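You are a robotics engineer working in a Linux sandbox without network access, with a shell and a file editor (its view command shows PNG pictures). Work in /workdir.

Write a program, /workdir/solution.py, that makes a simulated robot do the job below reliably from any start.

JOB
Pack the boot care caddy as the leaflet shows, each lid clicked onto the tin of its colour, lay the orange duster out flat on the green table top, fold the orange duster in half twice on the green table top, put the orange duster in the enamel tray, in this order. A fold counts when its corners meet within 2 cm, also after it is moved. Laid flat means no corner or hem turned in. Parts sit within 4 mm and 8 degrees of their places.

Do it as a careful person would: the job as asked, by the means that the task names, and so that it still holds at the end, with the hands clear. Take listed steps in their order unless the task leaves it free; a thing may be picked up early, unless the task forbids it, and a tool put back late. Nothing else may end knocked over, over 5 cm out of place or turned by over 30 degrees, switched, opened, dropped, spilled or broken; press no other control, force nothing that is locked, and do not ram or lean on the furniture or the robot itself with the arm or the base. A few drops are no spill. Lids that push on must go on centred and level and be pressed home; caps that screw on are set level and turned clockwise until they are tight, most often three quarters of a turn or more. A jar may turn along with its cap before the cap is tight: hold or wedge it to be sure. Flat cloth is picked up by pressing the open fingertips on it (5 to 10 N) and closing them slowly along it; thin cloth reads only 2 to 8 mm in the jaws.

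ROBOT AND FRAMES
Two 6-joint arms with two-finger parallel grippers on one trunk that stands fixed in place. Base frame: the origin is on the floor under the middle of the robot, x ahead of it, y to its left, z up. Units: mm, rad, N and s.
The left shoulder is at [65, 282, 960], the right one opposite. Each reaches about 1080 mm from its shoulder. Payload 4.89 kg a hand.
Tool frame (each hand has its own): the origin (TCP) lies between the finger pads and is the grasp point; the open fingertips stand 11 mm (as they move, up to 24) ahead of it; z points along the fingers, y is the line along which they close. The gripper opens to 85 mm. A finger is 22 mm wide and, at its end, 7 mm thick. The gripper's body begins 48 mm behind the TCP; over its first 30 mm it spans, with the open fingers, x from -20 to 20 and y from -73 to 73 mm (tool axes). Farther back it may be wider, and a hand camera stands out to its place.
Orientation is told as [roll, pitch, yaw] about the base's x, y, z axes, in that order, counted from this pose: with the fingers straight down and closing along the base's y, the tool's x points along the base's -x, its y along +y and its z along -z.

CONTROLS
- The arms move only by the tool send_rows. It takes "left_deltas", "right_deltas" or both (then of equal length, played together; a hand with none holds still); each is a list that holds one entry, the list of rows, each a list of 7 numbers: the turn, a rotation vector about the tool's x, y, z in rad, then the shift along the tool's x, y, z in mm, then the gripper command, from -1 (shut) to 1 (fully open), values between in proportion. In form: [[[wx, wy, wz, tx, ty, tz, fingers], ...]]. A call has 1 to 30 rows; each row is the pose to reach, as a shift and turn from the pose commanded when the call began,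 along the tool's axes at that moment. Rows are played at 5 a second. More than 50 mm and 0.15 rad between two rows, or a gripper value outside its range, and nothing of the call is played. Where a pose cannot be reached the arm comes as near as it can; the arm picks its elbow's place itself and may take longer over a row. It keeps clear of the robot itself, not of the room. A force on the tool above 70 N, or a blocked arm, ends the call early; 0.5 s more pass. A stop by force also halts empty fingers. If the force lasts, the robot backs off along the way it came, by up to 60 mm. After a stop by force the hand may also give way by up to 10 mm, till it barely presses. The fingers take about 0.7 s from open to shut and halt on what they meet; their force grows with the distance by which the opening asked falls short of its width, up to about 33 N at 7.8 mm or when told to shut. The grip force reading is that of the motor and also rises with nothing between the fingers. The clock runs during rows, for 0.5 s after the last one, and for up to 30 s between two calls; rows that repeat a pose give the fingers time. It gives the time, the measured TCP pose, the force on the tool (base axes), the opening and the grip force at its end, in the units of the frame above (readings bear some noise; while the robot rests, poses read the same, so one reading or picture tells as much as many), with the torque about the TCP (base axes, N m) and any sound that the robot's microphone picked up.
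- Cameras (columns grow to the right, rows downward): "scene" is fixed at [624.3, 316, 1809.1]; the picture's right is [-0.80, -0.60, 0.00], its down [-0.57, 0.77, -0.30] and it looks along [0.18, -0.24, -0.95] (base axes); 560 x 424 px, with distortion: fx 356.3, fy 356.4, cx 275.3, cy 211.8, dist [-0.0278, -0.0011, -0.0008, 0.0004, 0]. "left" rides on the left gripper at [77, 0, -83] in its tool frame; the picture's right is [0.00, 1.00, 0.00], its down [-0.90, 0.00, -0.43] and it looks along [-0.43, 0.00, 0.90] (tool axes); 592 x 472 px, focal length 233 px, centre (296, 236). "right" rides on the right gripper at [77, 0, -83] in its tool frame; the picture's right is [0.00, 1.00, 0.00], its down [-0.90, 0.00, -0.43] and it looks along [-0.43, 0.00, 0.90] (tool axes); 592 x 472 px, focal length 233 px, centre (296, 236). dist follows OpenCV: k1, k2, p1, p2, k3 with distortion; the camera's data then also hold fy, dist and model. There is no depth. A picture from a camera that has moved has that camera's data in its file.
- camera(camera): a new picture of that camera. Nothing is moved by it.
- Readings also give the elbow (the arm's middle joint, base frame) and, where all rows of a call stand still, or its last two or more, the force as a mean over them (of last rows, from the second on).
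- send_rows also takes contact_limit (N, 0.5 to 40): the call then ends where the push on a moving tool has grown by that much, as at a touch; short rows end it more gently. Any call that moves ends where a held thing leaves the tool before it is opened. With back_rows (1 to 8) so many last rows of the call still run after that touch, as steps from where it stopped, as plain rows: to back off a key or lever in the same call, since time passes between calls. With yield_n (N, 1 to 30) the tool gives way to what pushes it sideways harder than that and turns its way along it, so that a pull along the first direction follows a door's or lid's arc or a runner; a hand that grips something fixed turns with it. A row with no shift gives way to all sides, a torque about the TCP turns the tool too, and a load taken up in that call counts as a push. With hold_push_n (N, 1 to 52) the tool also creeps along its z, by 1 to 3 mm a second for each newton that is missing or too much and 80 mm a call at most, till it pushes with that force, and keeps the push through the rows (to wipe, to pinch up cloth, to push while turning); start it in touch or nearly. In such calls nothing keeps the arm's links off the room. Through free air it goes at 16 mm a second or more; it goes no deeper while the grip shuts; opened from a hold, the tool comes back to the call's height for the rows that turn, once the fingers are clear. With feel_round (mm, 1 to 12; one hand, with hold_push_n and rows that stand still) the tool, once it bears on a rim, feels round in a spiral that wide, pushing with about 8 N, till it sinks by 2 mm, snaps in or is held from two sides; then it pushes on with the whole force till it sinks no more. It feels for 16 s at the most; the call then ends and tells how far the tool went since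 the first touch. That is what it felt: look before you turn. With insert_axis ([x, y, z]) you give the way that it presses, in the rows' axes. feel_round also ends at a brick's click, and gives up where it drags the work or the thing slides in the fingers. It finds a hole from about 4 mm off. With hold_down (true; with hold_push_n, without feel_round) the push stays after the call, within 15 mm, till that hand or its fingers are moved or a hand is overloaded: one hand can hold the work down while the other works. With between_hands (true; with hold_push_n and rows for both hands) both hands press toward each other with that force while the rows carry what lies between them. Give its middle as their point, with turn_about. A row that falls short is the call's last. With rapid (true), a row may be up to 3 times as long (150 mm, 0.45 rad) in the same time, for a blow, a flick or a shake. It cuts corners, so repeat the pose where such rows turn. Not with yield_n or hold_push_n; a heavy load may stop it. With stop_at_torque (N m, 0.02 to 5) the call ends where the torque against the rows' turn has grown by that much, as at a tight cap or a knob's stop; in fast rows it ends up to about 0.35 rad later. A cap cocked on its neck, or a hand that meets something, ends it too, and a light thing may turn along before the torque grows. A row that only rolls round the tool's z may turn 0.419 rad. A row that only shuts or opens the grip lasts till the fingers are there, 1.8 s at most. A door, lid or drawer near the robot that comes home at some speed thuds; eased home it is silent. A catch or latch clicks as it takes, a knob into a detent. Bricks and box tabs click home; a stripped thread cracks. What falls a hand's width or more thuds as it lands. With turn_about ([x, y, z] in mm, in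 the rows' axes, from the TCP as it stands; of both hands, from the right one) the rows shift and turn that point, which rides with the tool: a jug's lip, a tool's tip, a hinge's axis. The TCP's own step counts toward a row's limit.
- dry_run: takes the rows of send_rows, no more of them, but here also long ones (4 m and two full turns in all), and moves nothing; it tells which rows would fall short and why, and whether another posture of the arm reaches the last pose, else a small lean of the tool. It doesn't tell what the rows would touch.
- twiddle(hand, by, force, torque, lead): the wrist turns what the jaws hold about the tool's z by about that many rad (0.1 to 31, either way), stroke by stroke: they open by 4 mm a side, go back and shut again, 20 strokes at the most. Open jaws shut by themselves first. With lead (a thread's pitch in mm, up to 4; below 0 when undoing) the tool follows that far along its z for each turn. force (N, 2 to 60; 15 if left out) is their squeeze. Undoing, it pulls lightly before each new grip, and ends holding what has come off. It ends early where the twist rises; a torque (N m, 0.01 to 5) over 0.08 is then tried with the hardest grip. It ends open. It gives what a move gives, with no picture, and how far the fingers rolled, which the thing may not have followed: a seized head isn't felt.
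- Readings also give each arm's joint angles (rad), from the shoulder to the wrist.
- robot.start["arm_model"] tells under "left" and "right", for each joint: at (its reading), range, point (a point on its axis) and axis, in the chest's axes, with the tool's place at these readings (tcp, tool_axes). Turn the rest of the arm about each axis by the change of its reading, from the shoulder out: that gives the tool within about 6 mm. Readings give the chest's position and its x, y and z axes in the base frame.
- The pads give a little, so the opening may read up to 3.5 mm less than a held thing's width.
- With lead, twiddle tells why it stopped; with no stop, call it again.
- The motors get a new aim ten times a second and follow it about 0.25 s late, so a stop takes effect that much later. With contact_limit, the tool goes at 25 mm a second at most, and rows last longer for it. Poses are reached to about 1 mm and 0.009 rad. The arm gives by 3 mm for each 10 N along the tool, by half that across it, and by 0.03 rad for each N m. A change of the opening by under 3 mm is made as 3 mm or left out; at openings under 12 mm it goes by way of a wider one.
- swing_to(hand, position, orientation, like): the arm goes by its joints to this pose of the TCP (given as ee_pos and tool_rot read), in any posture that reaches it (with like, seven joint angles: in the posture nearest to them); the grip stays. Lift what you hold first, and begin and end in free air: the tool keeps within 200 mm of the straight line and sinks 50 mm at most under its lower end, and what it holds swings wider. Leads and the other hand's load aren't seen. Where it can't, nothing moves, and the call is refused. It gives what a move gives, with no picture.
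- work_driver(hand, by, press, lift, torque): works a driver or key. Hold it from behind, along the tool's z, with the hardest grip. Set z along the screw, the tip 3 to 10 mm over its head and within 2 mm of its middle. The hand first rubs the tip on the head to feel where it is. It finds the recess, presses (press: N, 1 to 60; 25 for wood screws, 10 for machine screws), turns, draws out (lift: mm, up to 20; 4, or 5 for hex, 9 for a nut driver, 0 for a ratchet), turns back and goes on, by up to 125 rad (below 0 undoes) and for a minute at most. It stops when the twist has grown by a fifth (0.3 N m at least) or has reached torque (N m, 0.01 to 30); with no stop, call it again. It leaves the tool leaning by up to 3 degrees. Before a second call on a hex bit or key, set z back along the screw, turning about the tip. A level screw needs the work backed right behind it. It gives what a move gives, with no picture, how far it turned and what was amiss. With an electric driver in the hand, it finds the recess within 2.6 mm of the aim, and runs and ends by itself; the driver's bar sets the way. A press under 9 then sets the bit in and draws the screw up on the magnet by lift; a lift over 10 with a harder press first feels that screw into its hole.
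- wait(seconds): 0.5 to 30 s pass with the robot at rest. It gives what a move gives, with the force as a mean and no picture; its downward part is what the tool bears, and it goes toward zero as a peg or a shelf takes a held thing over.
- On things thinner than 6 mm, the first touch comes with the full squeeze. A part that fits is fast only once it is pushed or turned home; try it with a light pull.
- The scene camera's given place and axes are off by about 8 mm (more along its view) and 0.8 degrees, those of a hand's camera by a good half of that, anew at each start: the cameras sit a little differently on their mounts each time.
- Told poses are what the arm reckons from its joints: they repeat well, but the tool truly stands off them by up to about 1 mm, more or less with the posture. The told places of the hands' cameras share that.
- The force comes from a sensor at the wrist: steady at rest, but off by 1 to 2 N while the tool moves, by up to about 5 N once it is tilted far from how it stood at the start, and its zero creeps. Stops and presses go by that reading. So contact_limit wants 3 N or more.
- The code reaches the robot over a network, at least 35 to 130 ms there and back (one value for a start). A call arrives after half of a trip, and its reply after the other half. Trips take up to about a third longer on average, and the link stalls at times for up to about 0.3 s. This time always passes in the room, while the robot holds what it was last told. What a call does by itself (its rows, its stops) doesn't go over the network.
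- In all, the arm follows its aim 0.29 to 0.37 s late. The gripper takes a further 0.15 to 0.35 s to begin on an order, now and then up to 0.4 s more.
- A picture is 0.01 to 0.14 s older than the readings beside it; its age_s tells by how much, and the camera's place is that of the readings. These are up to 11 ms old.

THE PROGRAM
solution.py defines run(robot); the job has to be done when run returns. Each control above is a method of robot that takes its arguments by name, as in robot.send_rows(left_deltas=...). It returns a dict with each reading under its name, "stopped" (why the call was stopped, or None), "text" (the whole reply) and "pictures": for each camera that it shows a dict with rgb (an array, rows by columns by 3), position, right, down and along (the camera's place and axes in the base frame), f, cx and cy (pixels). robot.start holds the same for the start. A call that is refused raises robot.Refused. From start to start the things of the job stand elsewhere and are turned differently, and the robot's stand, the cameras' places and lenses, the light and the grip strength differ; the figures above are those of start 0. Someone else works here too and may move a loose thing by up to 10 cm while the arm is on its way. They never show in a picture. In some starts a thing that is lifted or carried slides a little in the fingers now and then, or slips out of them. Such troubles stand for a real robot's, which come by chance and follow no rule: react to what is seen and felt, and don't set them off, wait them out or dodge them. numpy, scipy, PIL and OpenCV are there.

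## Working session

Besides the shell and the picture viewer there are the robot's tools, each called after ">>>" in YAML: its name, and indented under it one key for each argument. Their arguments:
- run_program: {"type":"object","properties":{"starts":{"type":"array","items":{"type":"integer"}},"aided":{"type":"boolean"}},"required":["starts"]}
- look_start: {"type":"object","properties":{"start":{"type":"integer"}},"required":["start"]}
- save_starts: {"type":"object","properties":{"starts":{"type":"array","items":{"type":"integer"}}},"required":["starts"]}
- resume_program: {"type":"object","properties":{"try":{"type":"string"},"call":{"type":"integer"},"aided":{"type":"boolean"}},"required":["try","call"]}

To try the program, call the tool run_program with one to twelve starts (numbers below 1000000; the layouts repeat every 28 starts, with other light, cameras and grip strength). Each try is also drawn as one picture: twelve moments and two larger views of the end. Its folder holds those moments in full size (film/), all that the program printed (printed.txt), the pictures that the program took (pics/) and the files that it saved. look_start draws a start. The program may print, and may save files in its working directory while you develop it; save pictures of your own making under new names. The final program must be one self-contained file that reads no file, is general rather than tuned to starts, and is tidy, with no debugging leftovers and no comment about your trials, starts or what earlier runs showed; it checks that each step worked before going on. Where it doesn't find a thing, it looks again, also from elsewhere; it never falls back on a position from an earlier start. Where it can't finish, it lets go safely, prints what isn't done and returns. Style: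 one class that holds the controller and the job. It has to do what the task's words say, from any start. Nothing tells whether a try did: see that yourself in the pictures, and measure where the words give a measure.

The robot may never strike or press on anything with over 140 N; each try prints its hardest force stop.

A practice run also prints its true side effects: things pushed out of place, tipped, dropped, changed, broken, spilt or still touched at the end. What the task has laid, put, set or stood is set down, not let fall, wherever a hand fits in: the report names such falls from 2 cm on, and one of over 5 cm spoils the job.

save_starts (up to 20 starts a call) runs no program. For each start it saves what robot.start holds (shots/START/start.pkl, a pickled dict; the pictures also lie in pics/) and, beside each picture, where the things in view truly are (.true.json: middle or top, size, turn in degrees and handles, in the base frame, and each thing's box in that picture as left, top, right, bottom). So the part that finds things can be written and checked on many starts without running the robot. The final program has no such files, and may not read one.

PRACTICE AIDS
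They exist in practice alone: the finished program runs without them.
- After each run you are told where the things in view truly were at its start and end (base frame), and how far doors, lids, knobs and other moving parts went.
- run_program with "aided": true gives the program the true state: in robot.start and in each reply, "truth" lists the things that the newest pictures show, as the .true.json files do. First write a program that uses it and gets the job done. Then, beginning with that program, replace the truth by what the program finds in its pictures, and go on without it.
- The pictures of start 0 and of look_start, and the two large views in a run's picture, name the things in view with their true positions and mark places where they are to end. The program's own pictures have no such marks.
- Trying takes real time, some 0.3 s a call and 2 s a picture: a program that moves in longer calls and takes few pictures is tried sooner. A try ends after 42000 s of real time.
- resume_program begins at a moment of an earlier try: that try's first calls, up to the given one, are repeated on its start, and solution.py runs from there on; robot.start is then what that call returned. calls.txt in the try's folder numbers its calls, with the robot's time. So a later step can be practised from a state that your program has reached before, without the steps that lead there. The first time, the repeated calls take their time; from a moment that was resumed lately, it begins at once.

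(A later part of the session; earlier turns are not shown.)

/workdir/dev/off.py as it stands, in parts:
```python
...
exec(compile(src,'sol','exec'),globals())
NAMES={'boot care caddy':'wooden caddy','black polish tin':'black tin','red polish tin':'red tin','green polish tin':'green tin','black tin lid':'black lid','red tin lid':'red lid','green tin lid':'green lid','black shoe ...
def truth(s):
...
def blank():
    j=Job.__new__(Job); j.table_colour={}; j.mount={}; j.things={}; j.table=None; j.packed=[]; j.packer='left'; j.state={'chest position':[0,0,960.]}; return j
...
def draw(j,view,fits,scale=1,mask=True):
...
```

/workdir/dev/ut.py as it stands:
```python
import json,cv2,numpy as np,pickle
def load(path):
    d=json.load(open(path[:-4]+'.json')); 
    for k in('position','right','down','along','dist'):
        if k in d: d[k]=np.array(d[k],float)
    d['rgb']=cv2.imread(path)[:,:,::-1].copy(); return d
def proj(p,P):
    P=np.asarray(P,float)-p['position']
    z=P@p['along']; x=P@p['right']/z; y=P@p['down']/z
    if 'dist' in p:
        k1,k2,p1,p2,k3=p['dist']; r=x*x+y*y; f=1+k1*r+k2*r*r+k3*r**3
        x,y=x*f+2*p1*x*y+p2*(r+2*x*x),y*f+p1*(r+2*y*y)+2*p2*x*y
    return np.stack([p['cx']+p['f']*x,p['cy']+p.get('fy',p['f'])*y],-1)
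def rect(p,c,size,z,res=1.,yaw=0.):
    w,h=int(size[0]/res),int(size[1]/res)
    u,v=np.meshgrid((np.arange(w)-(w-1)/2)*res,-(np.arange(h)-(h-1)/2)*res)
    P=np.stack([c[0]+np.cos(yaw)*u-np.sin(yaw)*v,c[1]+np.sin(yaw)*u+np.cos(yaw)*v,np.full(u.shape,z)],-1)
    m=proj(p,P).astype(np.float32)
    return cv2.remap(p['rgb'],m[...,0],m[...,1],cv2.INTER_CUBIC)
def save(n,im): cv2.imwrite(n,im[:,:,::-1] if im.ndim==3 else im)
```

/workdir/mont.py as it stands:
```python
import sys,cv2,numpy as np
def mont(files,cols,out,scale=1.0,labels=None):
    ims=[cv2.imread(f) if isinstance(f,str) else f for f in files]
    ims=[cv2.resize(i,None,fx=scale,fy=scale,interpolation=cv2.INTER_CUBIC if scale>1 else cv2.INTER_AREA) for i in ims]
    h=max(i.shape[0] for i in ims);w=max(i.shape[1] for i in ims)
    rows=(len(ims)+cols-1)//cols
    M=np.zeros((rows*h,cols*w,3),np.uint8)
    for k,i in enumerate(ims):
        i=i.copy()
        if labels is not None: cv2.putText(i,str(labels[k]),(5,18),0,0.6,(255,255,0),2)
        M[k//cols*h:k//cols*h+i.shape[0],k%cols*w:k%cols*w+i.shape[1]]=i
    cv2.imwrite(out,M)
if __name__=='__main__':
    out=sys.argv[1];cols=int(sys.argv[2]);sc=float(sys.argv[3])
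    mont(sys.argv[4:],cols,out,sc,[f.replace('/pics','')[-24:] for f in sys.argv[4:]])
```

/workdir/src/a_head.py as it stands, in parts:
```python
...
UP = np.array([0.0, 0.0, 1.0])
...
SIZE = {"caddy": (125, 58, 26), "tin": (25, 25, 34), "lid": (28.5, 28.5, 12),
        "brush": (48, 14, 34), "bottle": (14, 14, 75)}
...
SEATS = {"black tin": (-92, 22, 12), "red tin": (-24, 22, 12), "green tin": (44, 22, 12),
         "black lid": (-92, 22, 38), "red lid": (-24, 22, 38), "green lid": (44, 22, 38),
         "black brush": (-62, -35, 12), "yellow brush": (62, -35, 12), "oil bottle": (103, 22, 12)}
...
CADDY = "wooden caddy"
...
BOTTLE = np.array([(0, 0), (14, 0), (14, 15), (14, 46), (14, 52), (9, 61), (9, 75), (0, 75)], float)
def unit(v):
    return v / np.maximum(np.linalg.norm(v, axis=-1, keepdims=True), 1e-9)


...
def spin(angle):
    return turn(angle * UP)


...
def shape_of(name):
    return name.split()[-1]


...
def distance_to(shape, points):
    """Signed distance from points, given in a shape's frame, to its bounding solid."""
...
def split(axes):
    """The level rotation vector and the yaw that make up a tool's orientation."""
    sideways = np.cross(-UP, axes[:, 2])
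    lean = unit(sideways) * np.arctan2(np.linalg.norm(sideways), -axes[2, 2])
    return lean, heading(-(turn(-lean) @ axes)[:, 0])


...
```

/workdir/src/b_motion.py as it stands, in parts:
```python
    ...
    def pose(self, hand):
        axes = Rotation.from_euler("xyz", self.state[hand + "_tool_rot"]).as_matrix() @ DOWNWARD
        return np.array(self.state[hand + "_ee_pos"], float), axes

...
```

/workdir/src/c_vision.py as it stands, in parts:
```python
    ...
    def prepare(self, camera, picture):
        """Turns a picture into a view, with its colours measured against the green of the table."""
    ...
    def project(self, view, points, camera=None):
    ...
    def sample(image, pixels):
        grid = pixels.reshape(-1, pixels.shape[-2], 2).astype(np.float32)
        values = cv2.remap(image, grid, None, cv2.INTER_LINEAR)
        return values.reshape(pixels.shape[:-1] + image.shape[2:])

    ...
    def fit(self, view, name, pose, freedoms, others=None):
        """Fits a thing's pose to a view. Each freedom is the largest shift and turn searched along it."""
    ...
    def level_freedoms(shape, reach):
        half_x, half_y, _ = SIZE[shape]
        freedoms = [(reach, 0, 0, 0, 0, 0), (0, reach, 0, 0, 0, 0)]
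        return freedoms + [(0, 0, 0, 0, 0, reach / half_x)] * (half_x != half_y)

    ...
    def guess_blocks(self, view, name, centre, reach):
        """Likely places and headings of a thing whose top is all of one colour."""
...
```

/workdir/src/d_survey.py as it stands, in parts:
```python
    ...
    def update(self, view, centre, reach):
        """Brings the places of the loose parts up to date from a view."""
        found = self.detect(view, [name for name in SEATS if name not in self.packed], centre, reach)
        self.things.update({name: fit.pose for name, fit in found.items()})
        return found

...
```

View /workdir/v/a.png

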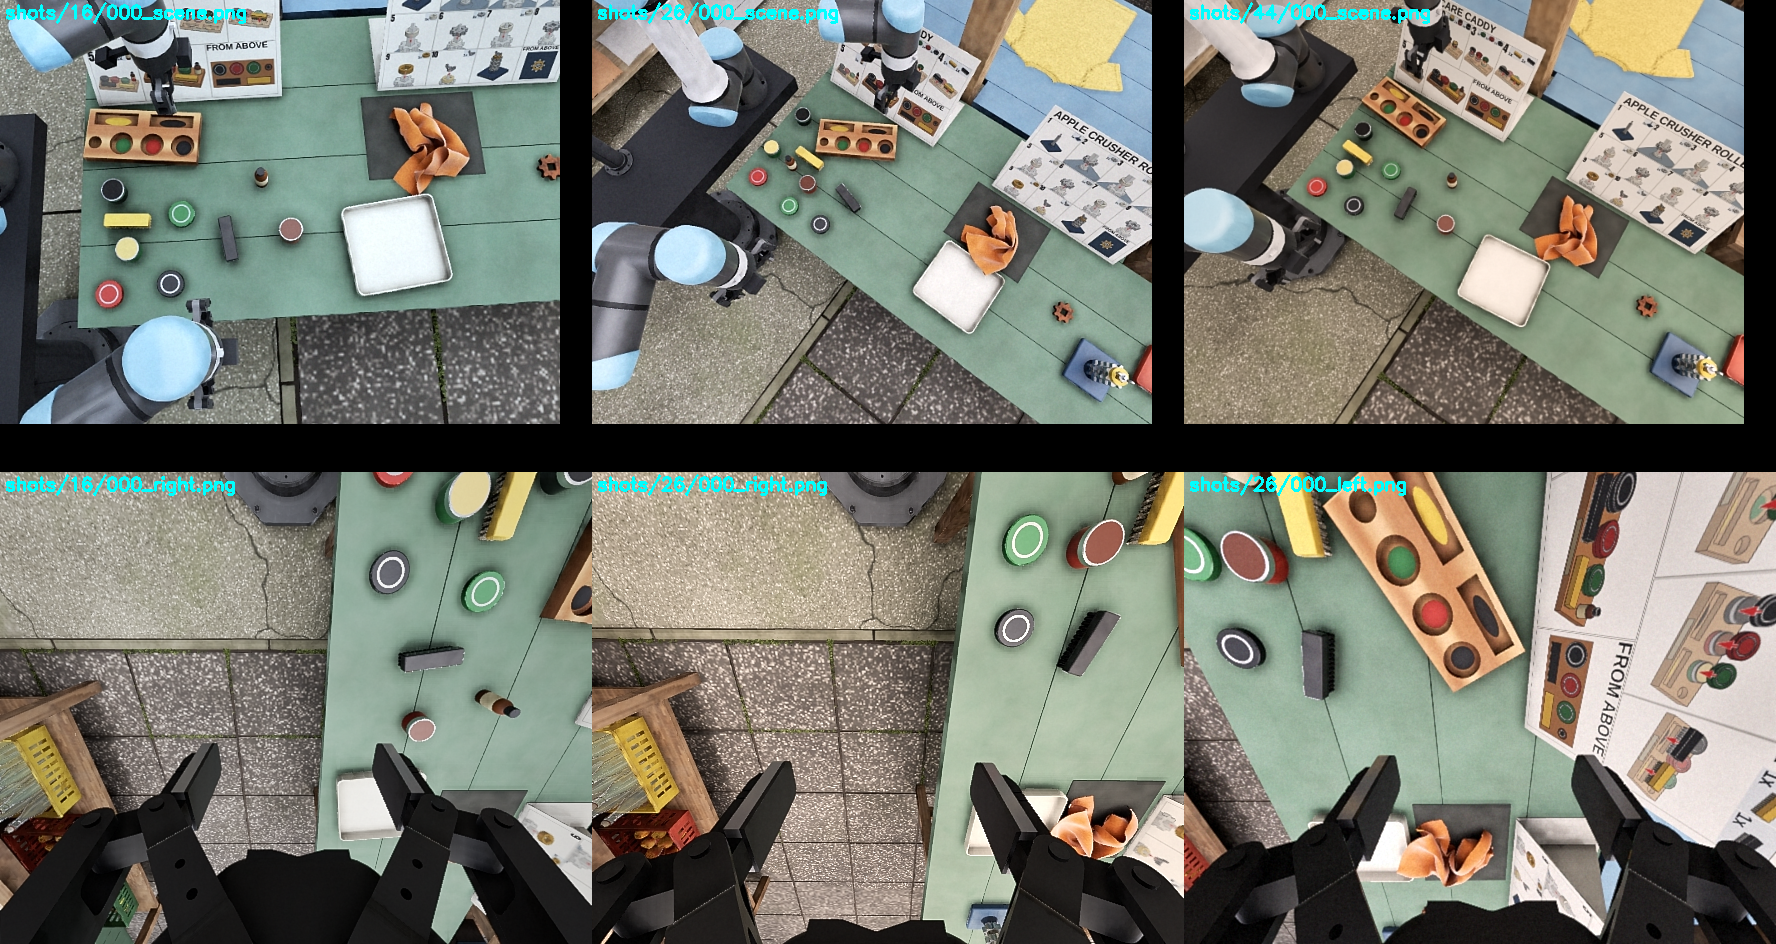

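```bash
cd /workdir; cat >> dev/off.py <<'EOF'
def replay(run):
    L=pickle.load(open(f'/workdir/runs/{run}/log.pkl','rb'))
    fs=[f for f in sorted(glob.glob(f'/workdir/runs/{run}/pics/*.png'),key=lambda f:int(f.split('/')[-1].split('_')[0])) if not f.split('/')[-1].startswith('000_')]
    assert len(fs)>=len(L),(len(fs),len(L))
    for e,f in zip(L,fs): e['file']=f
    return {e['call']:e for e in L}
def restore(e,mount=None):
    j=blank(); j.mount=dict(mount or e['mount']); j.things=dict(e['things']); j.packed=list(e['packed']); j.table=e['table']; j.table_colour=dict(e['colour'])
    j.pose=lambda h:e['hands'][h][:2]; j.width=lambda h:e['hands'][h][2]
    return j,j.prepare(e['camera'],load(e['file']))
def tpose(t,n):
    return np.array(t['centre'])-UP*SIZE[shape_of(n)][2]/2,spin(np.radians(t['yaw']))
EOF
cat > dev/t4.py <<'EOF'
from off import *
ims=[];L=[]
for run,c,n in [('007_start0',118,'oil bottle'),('007_start0',94,'black brush'),('007_start6',94,'black brush'),('007_start26',133,'oil bottle'),('007_start16',75,'red lid'),('007_start16',25,'black tin')]:
    e=replay(run)[c]; j,v=restore(e); p=tpose(e['truth'][n],n)
    R=j.pose('left')[1]
    f=j.fit(v,n,p,[(*1.5*R[:,0],0,0,0),(*1.5*R[:,1],0,0,0),(*1.5*R[:,2],0,0,0)]+([(0,0,0,*.1*R[:,0])] if run=='007_start6' else []))
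    im=draw(j,v,{n:f},3)[450:1150,590:1190]; ims.append(im); L.append(run+n)
mont(ims,3,'v/a.png',1,L)
ims=[];L=[]
R=replay('007_start5')
for c in list(R)[:3]:
    j,v=restore(R[c]); t=R[c]['truth'][CADDY]
    g=j.guess_blocks(v,CADDY,t['centre'],300); print(c,v.camera,[(round(float(x[0]),2),x[1],np.degrees(x[2]).round()) for x in g])
    f=j.fit(v,CADDY,tpose(t,CADDY),j.level_freedoms('caddy',16)); print(f and (f.support,f.shown,f.pose[0]))
    ims.append(draw(j,v,{CADDY:f}));L.append(c)
R=replay('007_start16')
k=[c for c in R if np.linalg.norm(R[c]['things'].get('yellow brush',[np.array([359,309,740.])])[0]-[359,309,740])>30][0]; ks=list(R); i=ks.index(k)
for c in ks[i-1:i+2]:
    j,v=restore(R[c]); f=j.update(v,j.pose('left')[0],300); ims.append(draw(j,v,f));L.append(c); print(c,{n:(x.pose[0],round(x.merit,2)) for n,x in f.items()})
mont(ims,3,'v/b.png',1,L)
EOF
python3 dev/t4.py
```

```text
2 left [(0.53, array([933., 215., 740.]), np.float64(75.0))]
(np.float64(0.49095611659233795), np.float64(1.0), array([931.86, 213.2 , 740.  ]))
4 right []
None
6 left [(0.46, array([938., 215., 740.]), np.float64(75.0)), (0.28, array([888., 275., 740.]), np.float64(0.0)), (0.27, array([903., -40., 740.]), np.float64(135.0)), (0.25, array([1023.,  260.,  740.]), np.float64(165.0))]
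(np.float64(0.510390523611951), np.float64(0.908256880733945), array([935.67, 215.29, 740.  ]))
56 {'black lid': (array([446.69, 172.01, 740.  ]), np.float64(0.96)), 'red lid': (array([317.77, 157.29, 740.  ]), np.float64(0.96)), 'green lid': (array([471.38, 322.05, 740.  ]), np.float64(0.98)), 'yellow brush': (array([380.16, 307.13, 740.  ]), np.float64(0.74)), 'oil bottle': (array([648.42, 386.88, 740.  ]), np.float64(0.74))}
61 {'green lid': (array([471.57, 320.85, 740.  ]), np.float64(0.84))}
70 {'red lid': (array([318.47, 157.64, 740.  ]), np.float64(0.98)), 'green lid': (array([471.55, 322.08, 740.  ]), np.float64(0.99)), 'yellow brush': (array([364.33, 308.16, 740.  ]), np.float64(0.83))}
```

View /workdir/v/a.png

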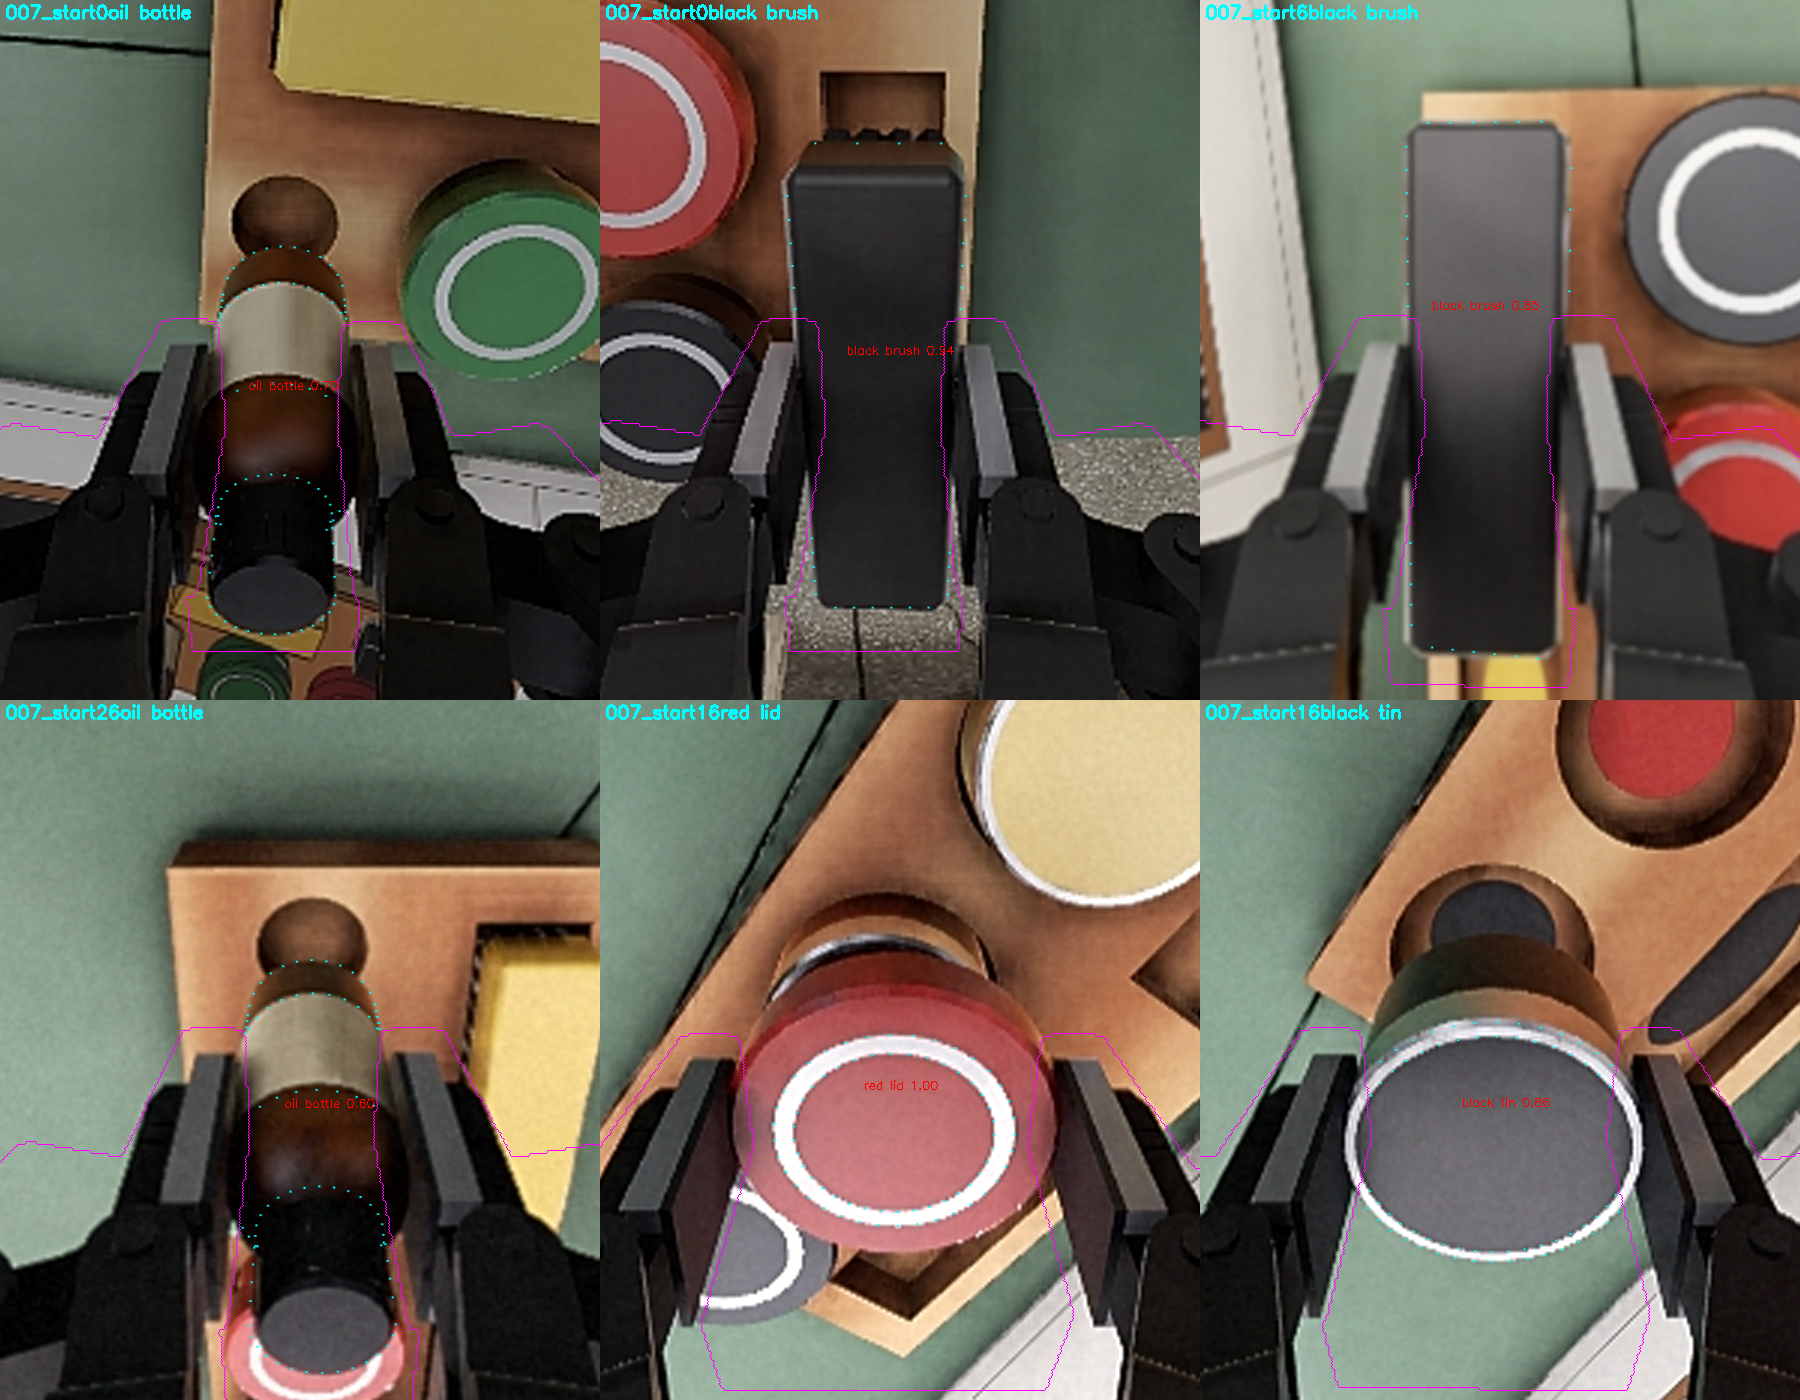

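View /workdir/v/b.png

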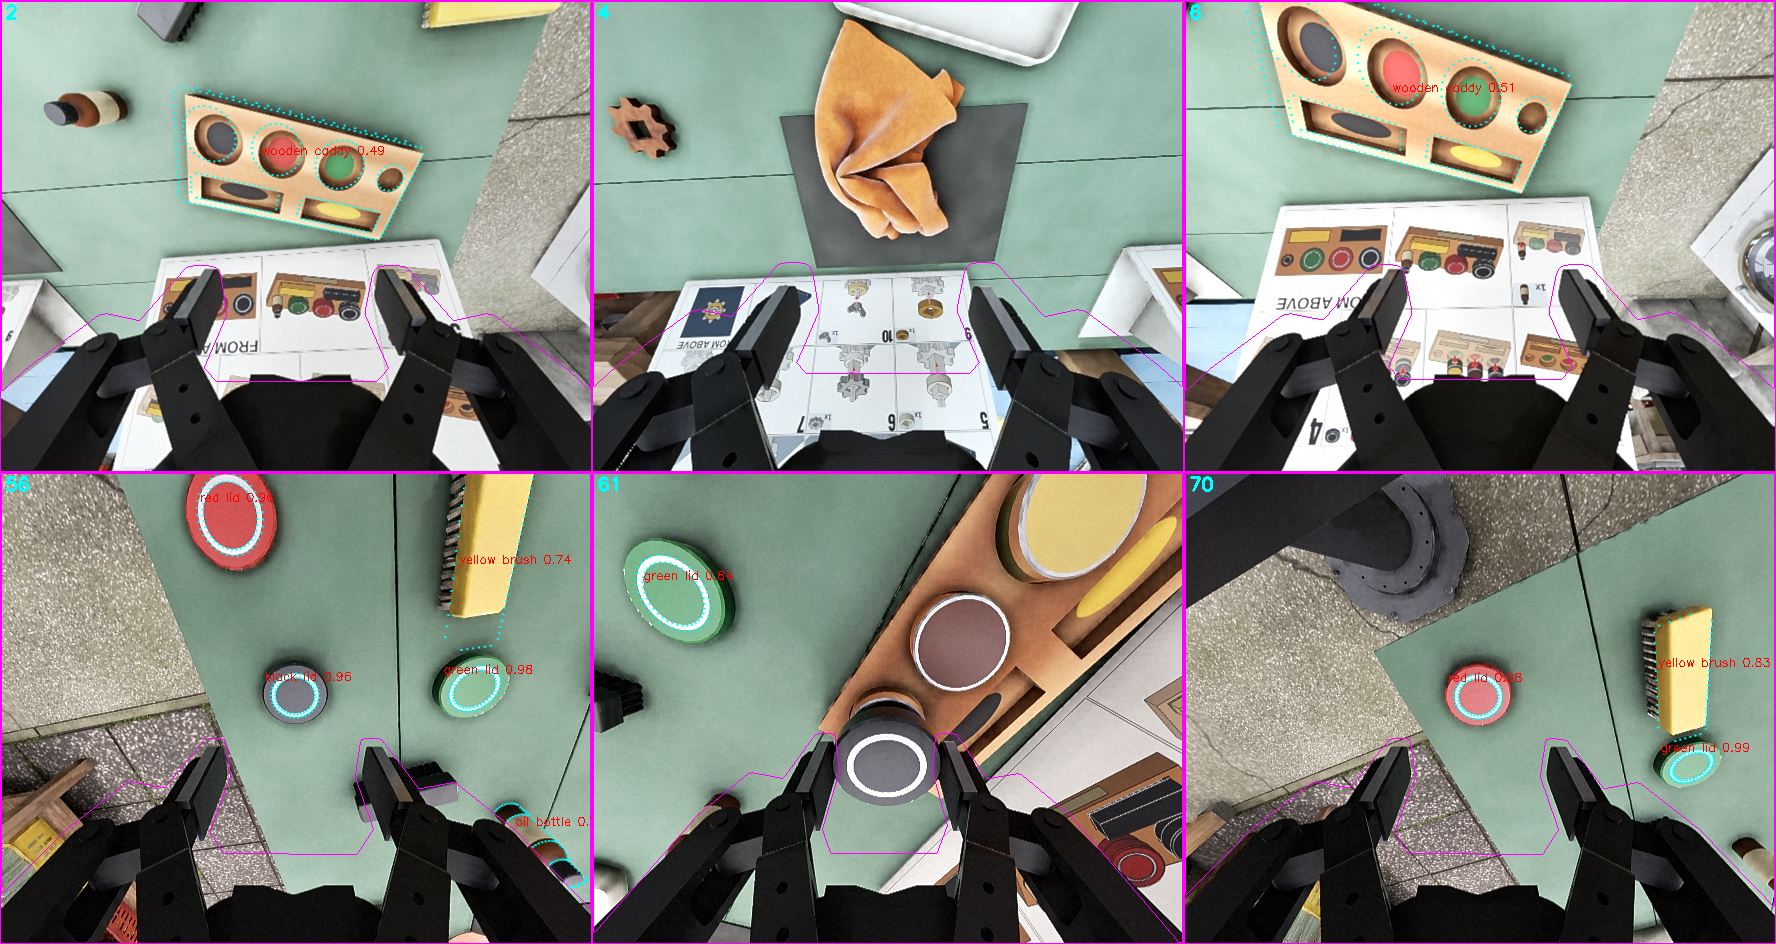

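```bash
cd /workdir; cat > dev/t5.py <<'EOF'
from off import *
import collections
S=collections.defaultdict(list)
for run in ['007_start0','007_start6','007_start16','007_start26','007_start27']:
    R=replay(run); mount=list(R.values())[-1]['mount']
    for c,e in R.items():
        if e['camera']!='left': continue
        j,v=restore(e,mount)
        for n in [CADDY,*SEATS]:
            t=e['truth'].get(n)
            if not t or t['tilt']>0 or abs(t['centre'][2]-740-SIZE[shape_of(n)][2]/2)>1 or t['call']!=c: continue
            p=tpose(t,n); p[0][2]=740
            if np.linalg.norm(p[0]-v.eye)>(330 if n==CADDY else 240): continue
            oth={k:tpose(x,k) for k,x in e['truth'].items() if k in SEATS and k!=n}
            f=j.fit(v,n,p,j.level_freedoms(shape_of(n),1.5),oth)
            if not f or f.shown<(.5 if n==CADDY else .95): continue
            W=f.pose[0]+f.local@f.pose[1].T; px=j.project(v,W); off=np.sum((f.pixels-px)*f.normals,1)
            sh=shape_of(n)
            for l,w,q,o,nn,tr in zip(f.local,W,px,off,f.normals,f.trust):
                if tr<.5: continue
                if sh in('lid','tin'): key=(sh if sh=='lid' else n,round(np.hypot(*l[:2]),1),'near' if (v.eye-w)[:2]@(w-f.pose[0])[:2]>0 else 'far'); d=unit(l*[1,1,0])
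                elif sh=='bottle':
                    ring=l[2] in BOTTLE[:,1]; key=(sh,'ring' if ring else 'limb',l[2] if ring else int(np.searchsorted(BOTTLE[:,1],l[2]))); d=UP if ring else unit(l*[1,1,0])
                elif sh=='brush':
                    end=abs(l[0])>47; key=(n,'end' if end else 'side',round(l[2])); d=np.sign(l)*([1,0,0] if end else [0,1,0])
                else:
                    if abs(l[0])==125: key=(sh,'end',l[2]); d=np.sign(l)*[1,0,0]
                    elif abs(l[1])==58: key=(sh,'side',l[2]); d=np.sign(l)*[0,1,0]
                    else:
                        k=min((k for k in SEATS if 'lid' not in k),key=lambda k:abs(distance_to(shape_of(k),(l-SEATS[k])*[1,1,0]+[0,0,10])))
                        r=(l-SEATS[k])*[1,1,0]
                        if 'brush' in k: d=np.sign(r)*([1,0,0] if abs(r[0])>48.9 else [0,1,0])
                        else: d=unit(r)
                        a=np.argmax(abs(d)); key=(sh,k,'xy'[a]+'-+'[int(d[a]>0)])
                rate=(j.project(v,(w+f.pose[1]@d)[None])[0]-q)@nn
                if abs(rate)>.4: S[key].append(o/rate)
for k in sorted(S,key=str): print(k,len(S[k]),np.percentile(S[k],[25,50,75]))
R=replay('007_start16'); c=[c for c in R if c>108][0]; j,v=restore(R[c]); t=R[c]['truth']['yellow brush']
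print(c,j.things['yellow brush'][0],j.guess_blocks(v,'yellow brush',t['centre'],170),j.sample(v.tone,j.project(v,np.array([t['centre']])+[[x,0,17] for x in(-40,-20,0,20,40)])))
cv2.imwrite('v/a.png',draw(j,v,{}))
EOF
python3 dev/t5.py
```

```text
('black brush', 'end', 20) 16 [-0.8  -0.11  0.1 ]
('black brush', 'end', 33) 68 [-0.29 -0.11  0.01]
('black brush', 'side', 20) 21 [-1.02 -0.3  -0.01]
('black brush', 'side', 33) 334 [-0.22  0.    0.15]
('black tin', np.float64(22.5), 'far') 176 [-0.43 -0.36 -0.24]
('black tin', np.float64(22.5), 'near') 112 [-0.41 -0.34 -0.27]
('black tin', np.float64(25.0), 'far') 179 [-0.62 -0.49 -0.3 ]
('black tin', np.float64(25.0), 'near') 109 [-0.49 -0.34 -0.09]
('bottle', 'limb', 2) 118 [-0.65 -0.31 -0.02]
('bottle', 'limb', 3) 236 [-0.29  0.09  0.23]
('bottle', 'limb', 4) 48 [-0.41 -0.21 -0.07]
('bottle', 'limb', 5) 30 [-0.27 -0.02  0.16]
('bottle', 'limb', 6) 89 [-0.32 -0.21 -0.05]
('bottle', 'ring', np.float64(0.0)) 46 [-0.3  -0.16  0.14]
('bottle', 'ring', np.float64(15.0)) 60 [-0.68 -0.48 -0.24]
('bottle', 'ring', np.float64(46.0)) 58 [-2.48 -0.96 -0.3 ]
('bottle', 'ring', np.float64(52.0)) 53 [-1.73 -0.76  0.34]
('bottle', 'ring', np.float64(61.0)) 125 [0.61 0.96 2.27]
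('bottle', 'ring', np.float64(75.0)) 91 [-2.34 -1.56 -0.68]
('caddy', 'black brush', 'x+') 86 [-0.52 -0.23 -0.09]
('caddy', 'black brush', 'x-') 78 [-0.46 -0.3  -0.11]
('caddy', 'black brush', 'y+') 321 [-0.08  0.13  0.23]
('caddy', 'black brush', 'y-') 318 [-0.07  0.05  0.12]
('caddy', 'black tin', 'x+') 140 [-0.47 -0.14  0.01]
('caddy', 'black tin', 'x-') 70 [-0.3  -0.15 -0.05]
('caddy', 'black tin', 'y+') 74 [-0.24 -0.09  0.01]
('caddy', 'black tin', 'y-') 76 [-0.26 -0.1   0.03]
('caddy', 'end', np.float64(0.0)) 16 [-1.08  0.08  0.51]
('caddy', 'end', np.float64(26.0)) 733 [0.09 0.24 0.45]
('caddy', 'green tin', 'x+') 184 [-0.24 -0.12  0.02]
('caddy', 'green tin', 'x-') 175 [-0.13 -0.    0.11]
('caddy', 'green tin', 'y+') 166 [-0.13  0.02  0.15]
('caddy', 'green tin', 'y-') 156 [-0.19 -0.06  0.04]
('caddy', 'oil bottle', 'x+') 98 [-0.44 -0.25 -0.1 ]
('caddy', 'oil bottle', 'x-') 140 [-0.41 -0.25 -0.07]
('caddy', 'oil bottle', 'y+') 105 [-0.37 -0.21 -0.08]
('caddy', 'oil bottle', 'y-') 107 [-0.41 -0.26 -0.14]
('caddy', 'red tin', 'x+') 181 [-0.32 -0.17 -0.01]
('caddy', 'red tin', 'x-') 111 [-0.17 -0.01  0.11]
('caddy', 'red tin', 'y+') 118 [-0.18 -0.    0.13]
('caddy', 'red tin', 'y-') 124 [-0.2  -0.05  0.04]
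('caddy', 'side', np.float64(0.0)) 245 [-1.22 -0.25  0.02]
('caddy', 'side', np.float64(26.0)) 1870 [0.06 0.23 0.45]
('caddy', 'yellow brush', 'x+') 91 [-0.39 -0.16 -0.05]
('caddy', 'yellow brush', 'x-') 97 [-0.18 -0.05  0.08]
('caddy', 'yellow brush', 'y+') 419 [0.   0.13 0.23]
('caddy', 'yellow brush', 'y-') 395 [0.04 0.17 0.29]
('green tin', np.float64(25.0), 'far') 204 [-0.54 -0.37 -0.21]
('green tin', np.float64(25.0), 'near') 132 [-0.55 -0.33 -0.12]
('lid', np.float64(17.2), 'far') 785 [-0.75 -0.59 -0.34]
('lid', np.float64(17.2), 'near') 547 [-0.53 -0.4  -0.29]
('lid', np.float64(20.7), 'far') 808 [-0.65 -0.46 -0.28]
('lid', np.float64(20.7), 'near') 521 [-0.5  -0.34 -0.22]
('red tin', np.float64(22.5), 'far') 171 [-0.53 -0.39 -0.26]
('red tin', np.float64(22.5), 'near') 117 [-0.44 -0.36 -0.26]
('red tin', np.float64(25.0), 'far') 169 [-0.75 -0.56 -0.34]
('red tin', np.float64(25.0), 'near') 114 [-0.5  -0.33 -0.07]
('yellow brush', 'end', 20) 28 [-0.5  -0.36 -0.24]
('yellow brush', 'end', 33) 90 [-0.31 -0.14  0.07]
('yellow brush', 'side', 20) 71 [0.05 0.17 0.3 ]
('yellow brush', 'side', 33) 368 [0.08 0.26 0.51]
110 [562.53  80.54 740.  ] [(np.float32(0.2581081), array([461., 228., 740.]), np.float64(0.0)), (np.float32(0.2581081), array([464., 228., 740.]), np.float64(0.0)), (np.float32(0.2581081), array([467., 228., 740.]), np.float64(0.0)), (np.float32(0.2581081), array([470., 228., 740.]), np.float64(0.0))] [[0. 0. 0.]
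 [0. 0. 0.]
 [0. 0. 0.]
 [0. 0. 0.]
 [0. 0. 0.]]
```

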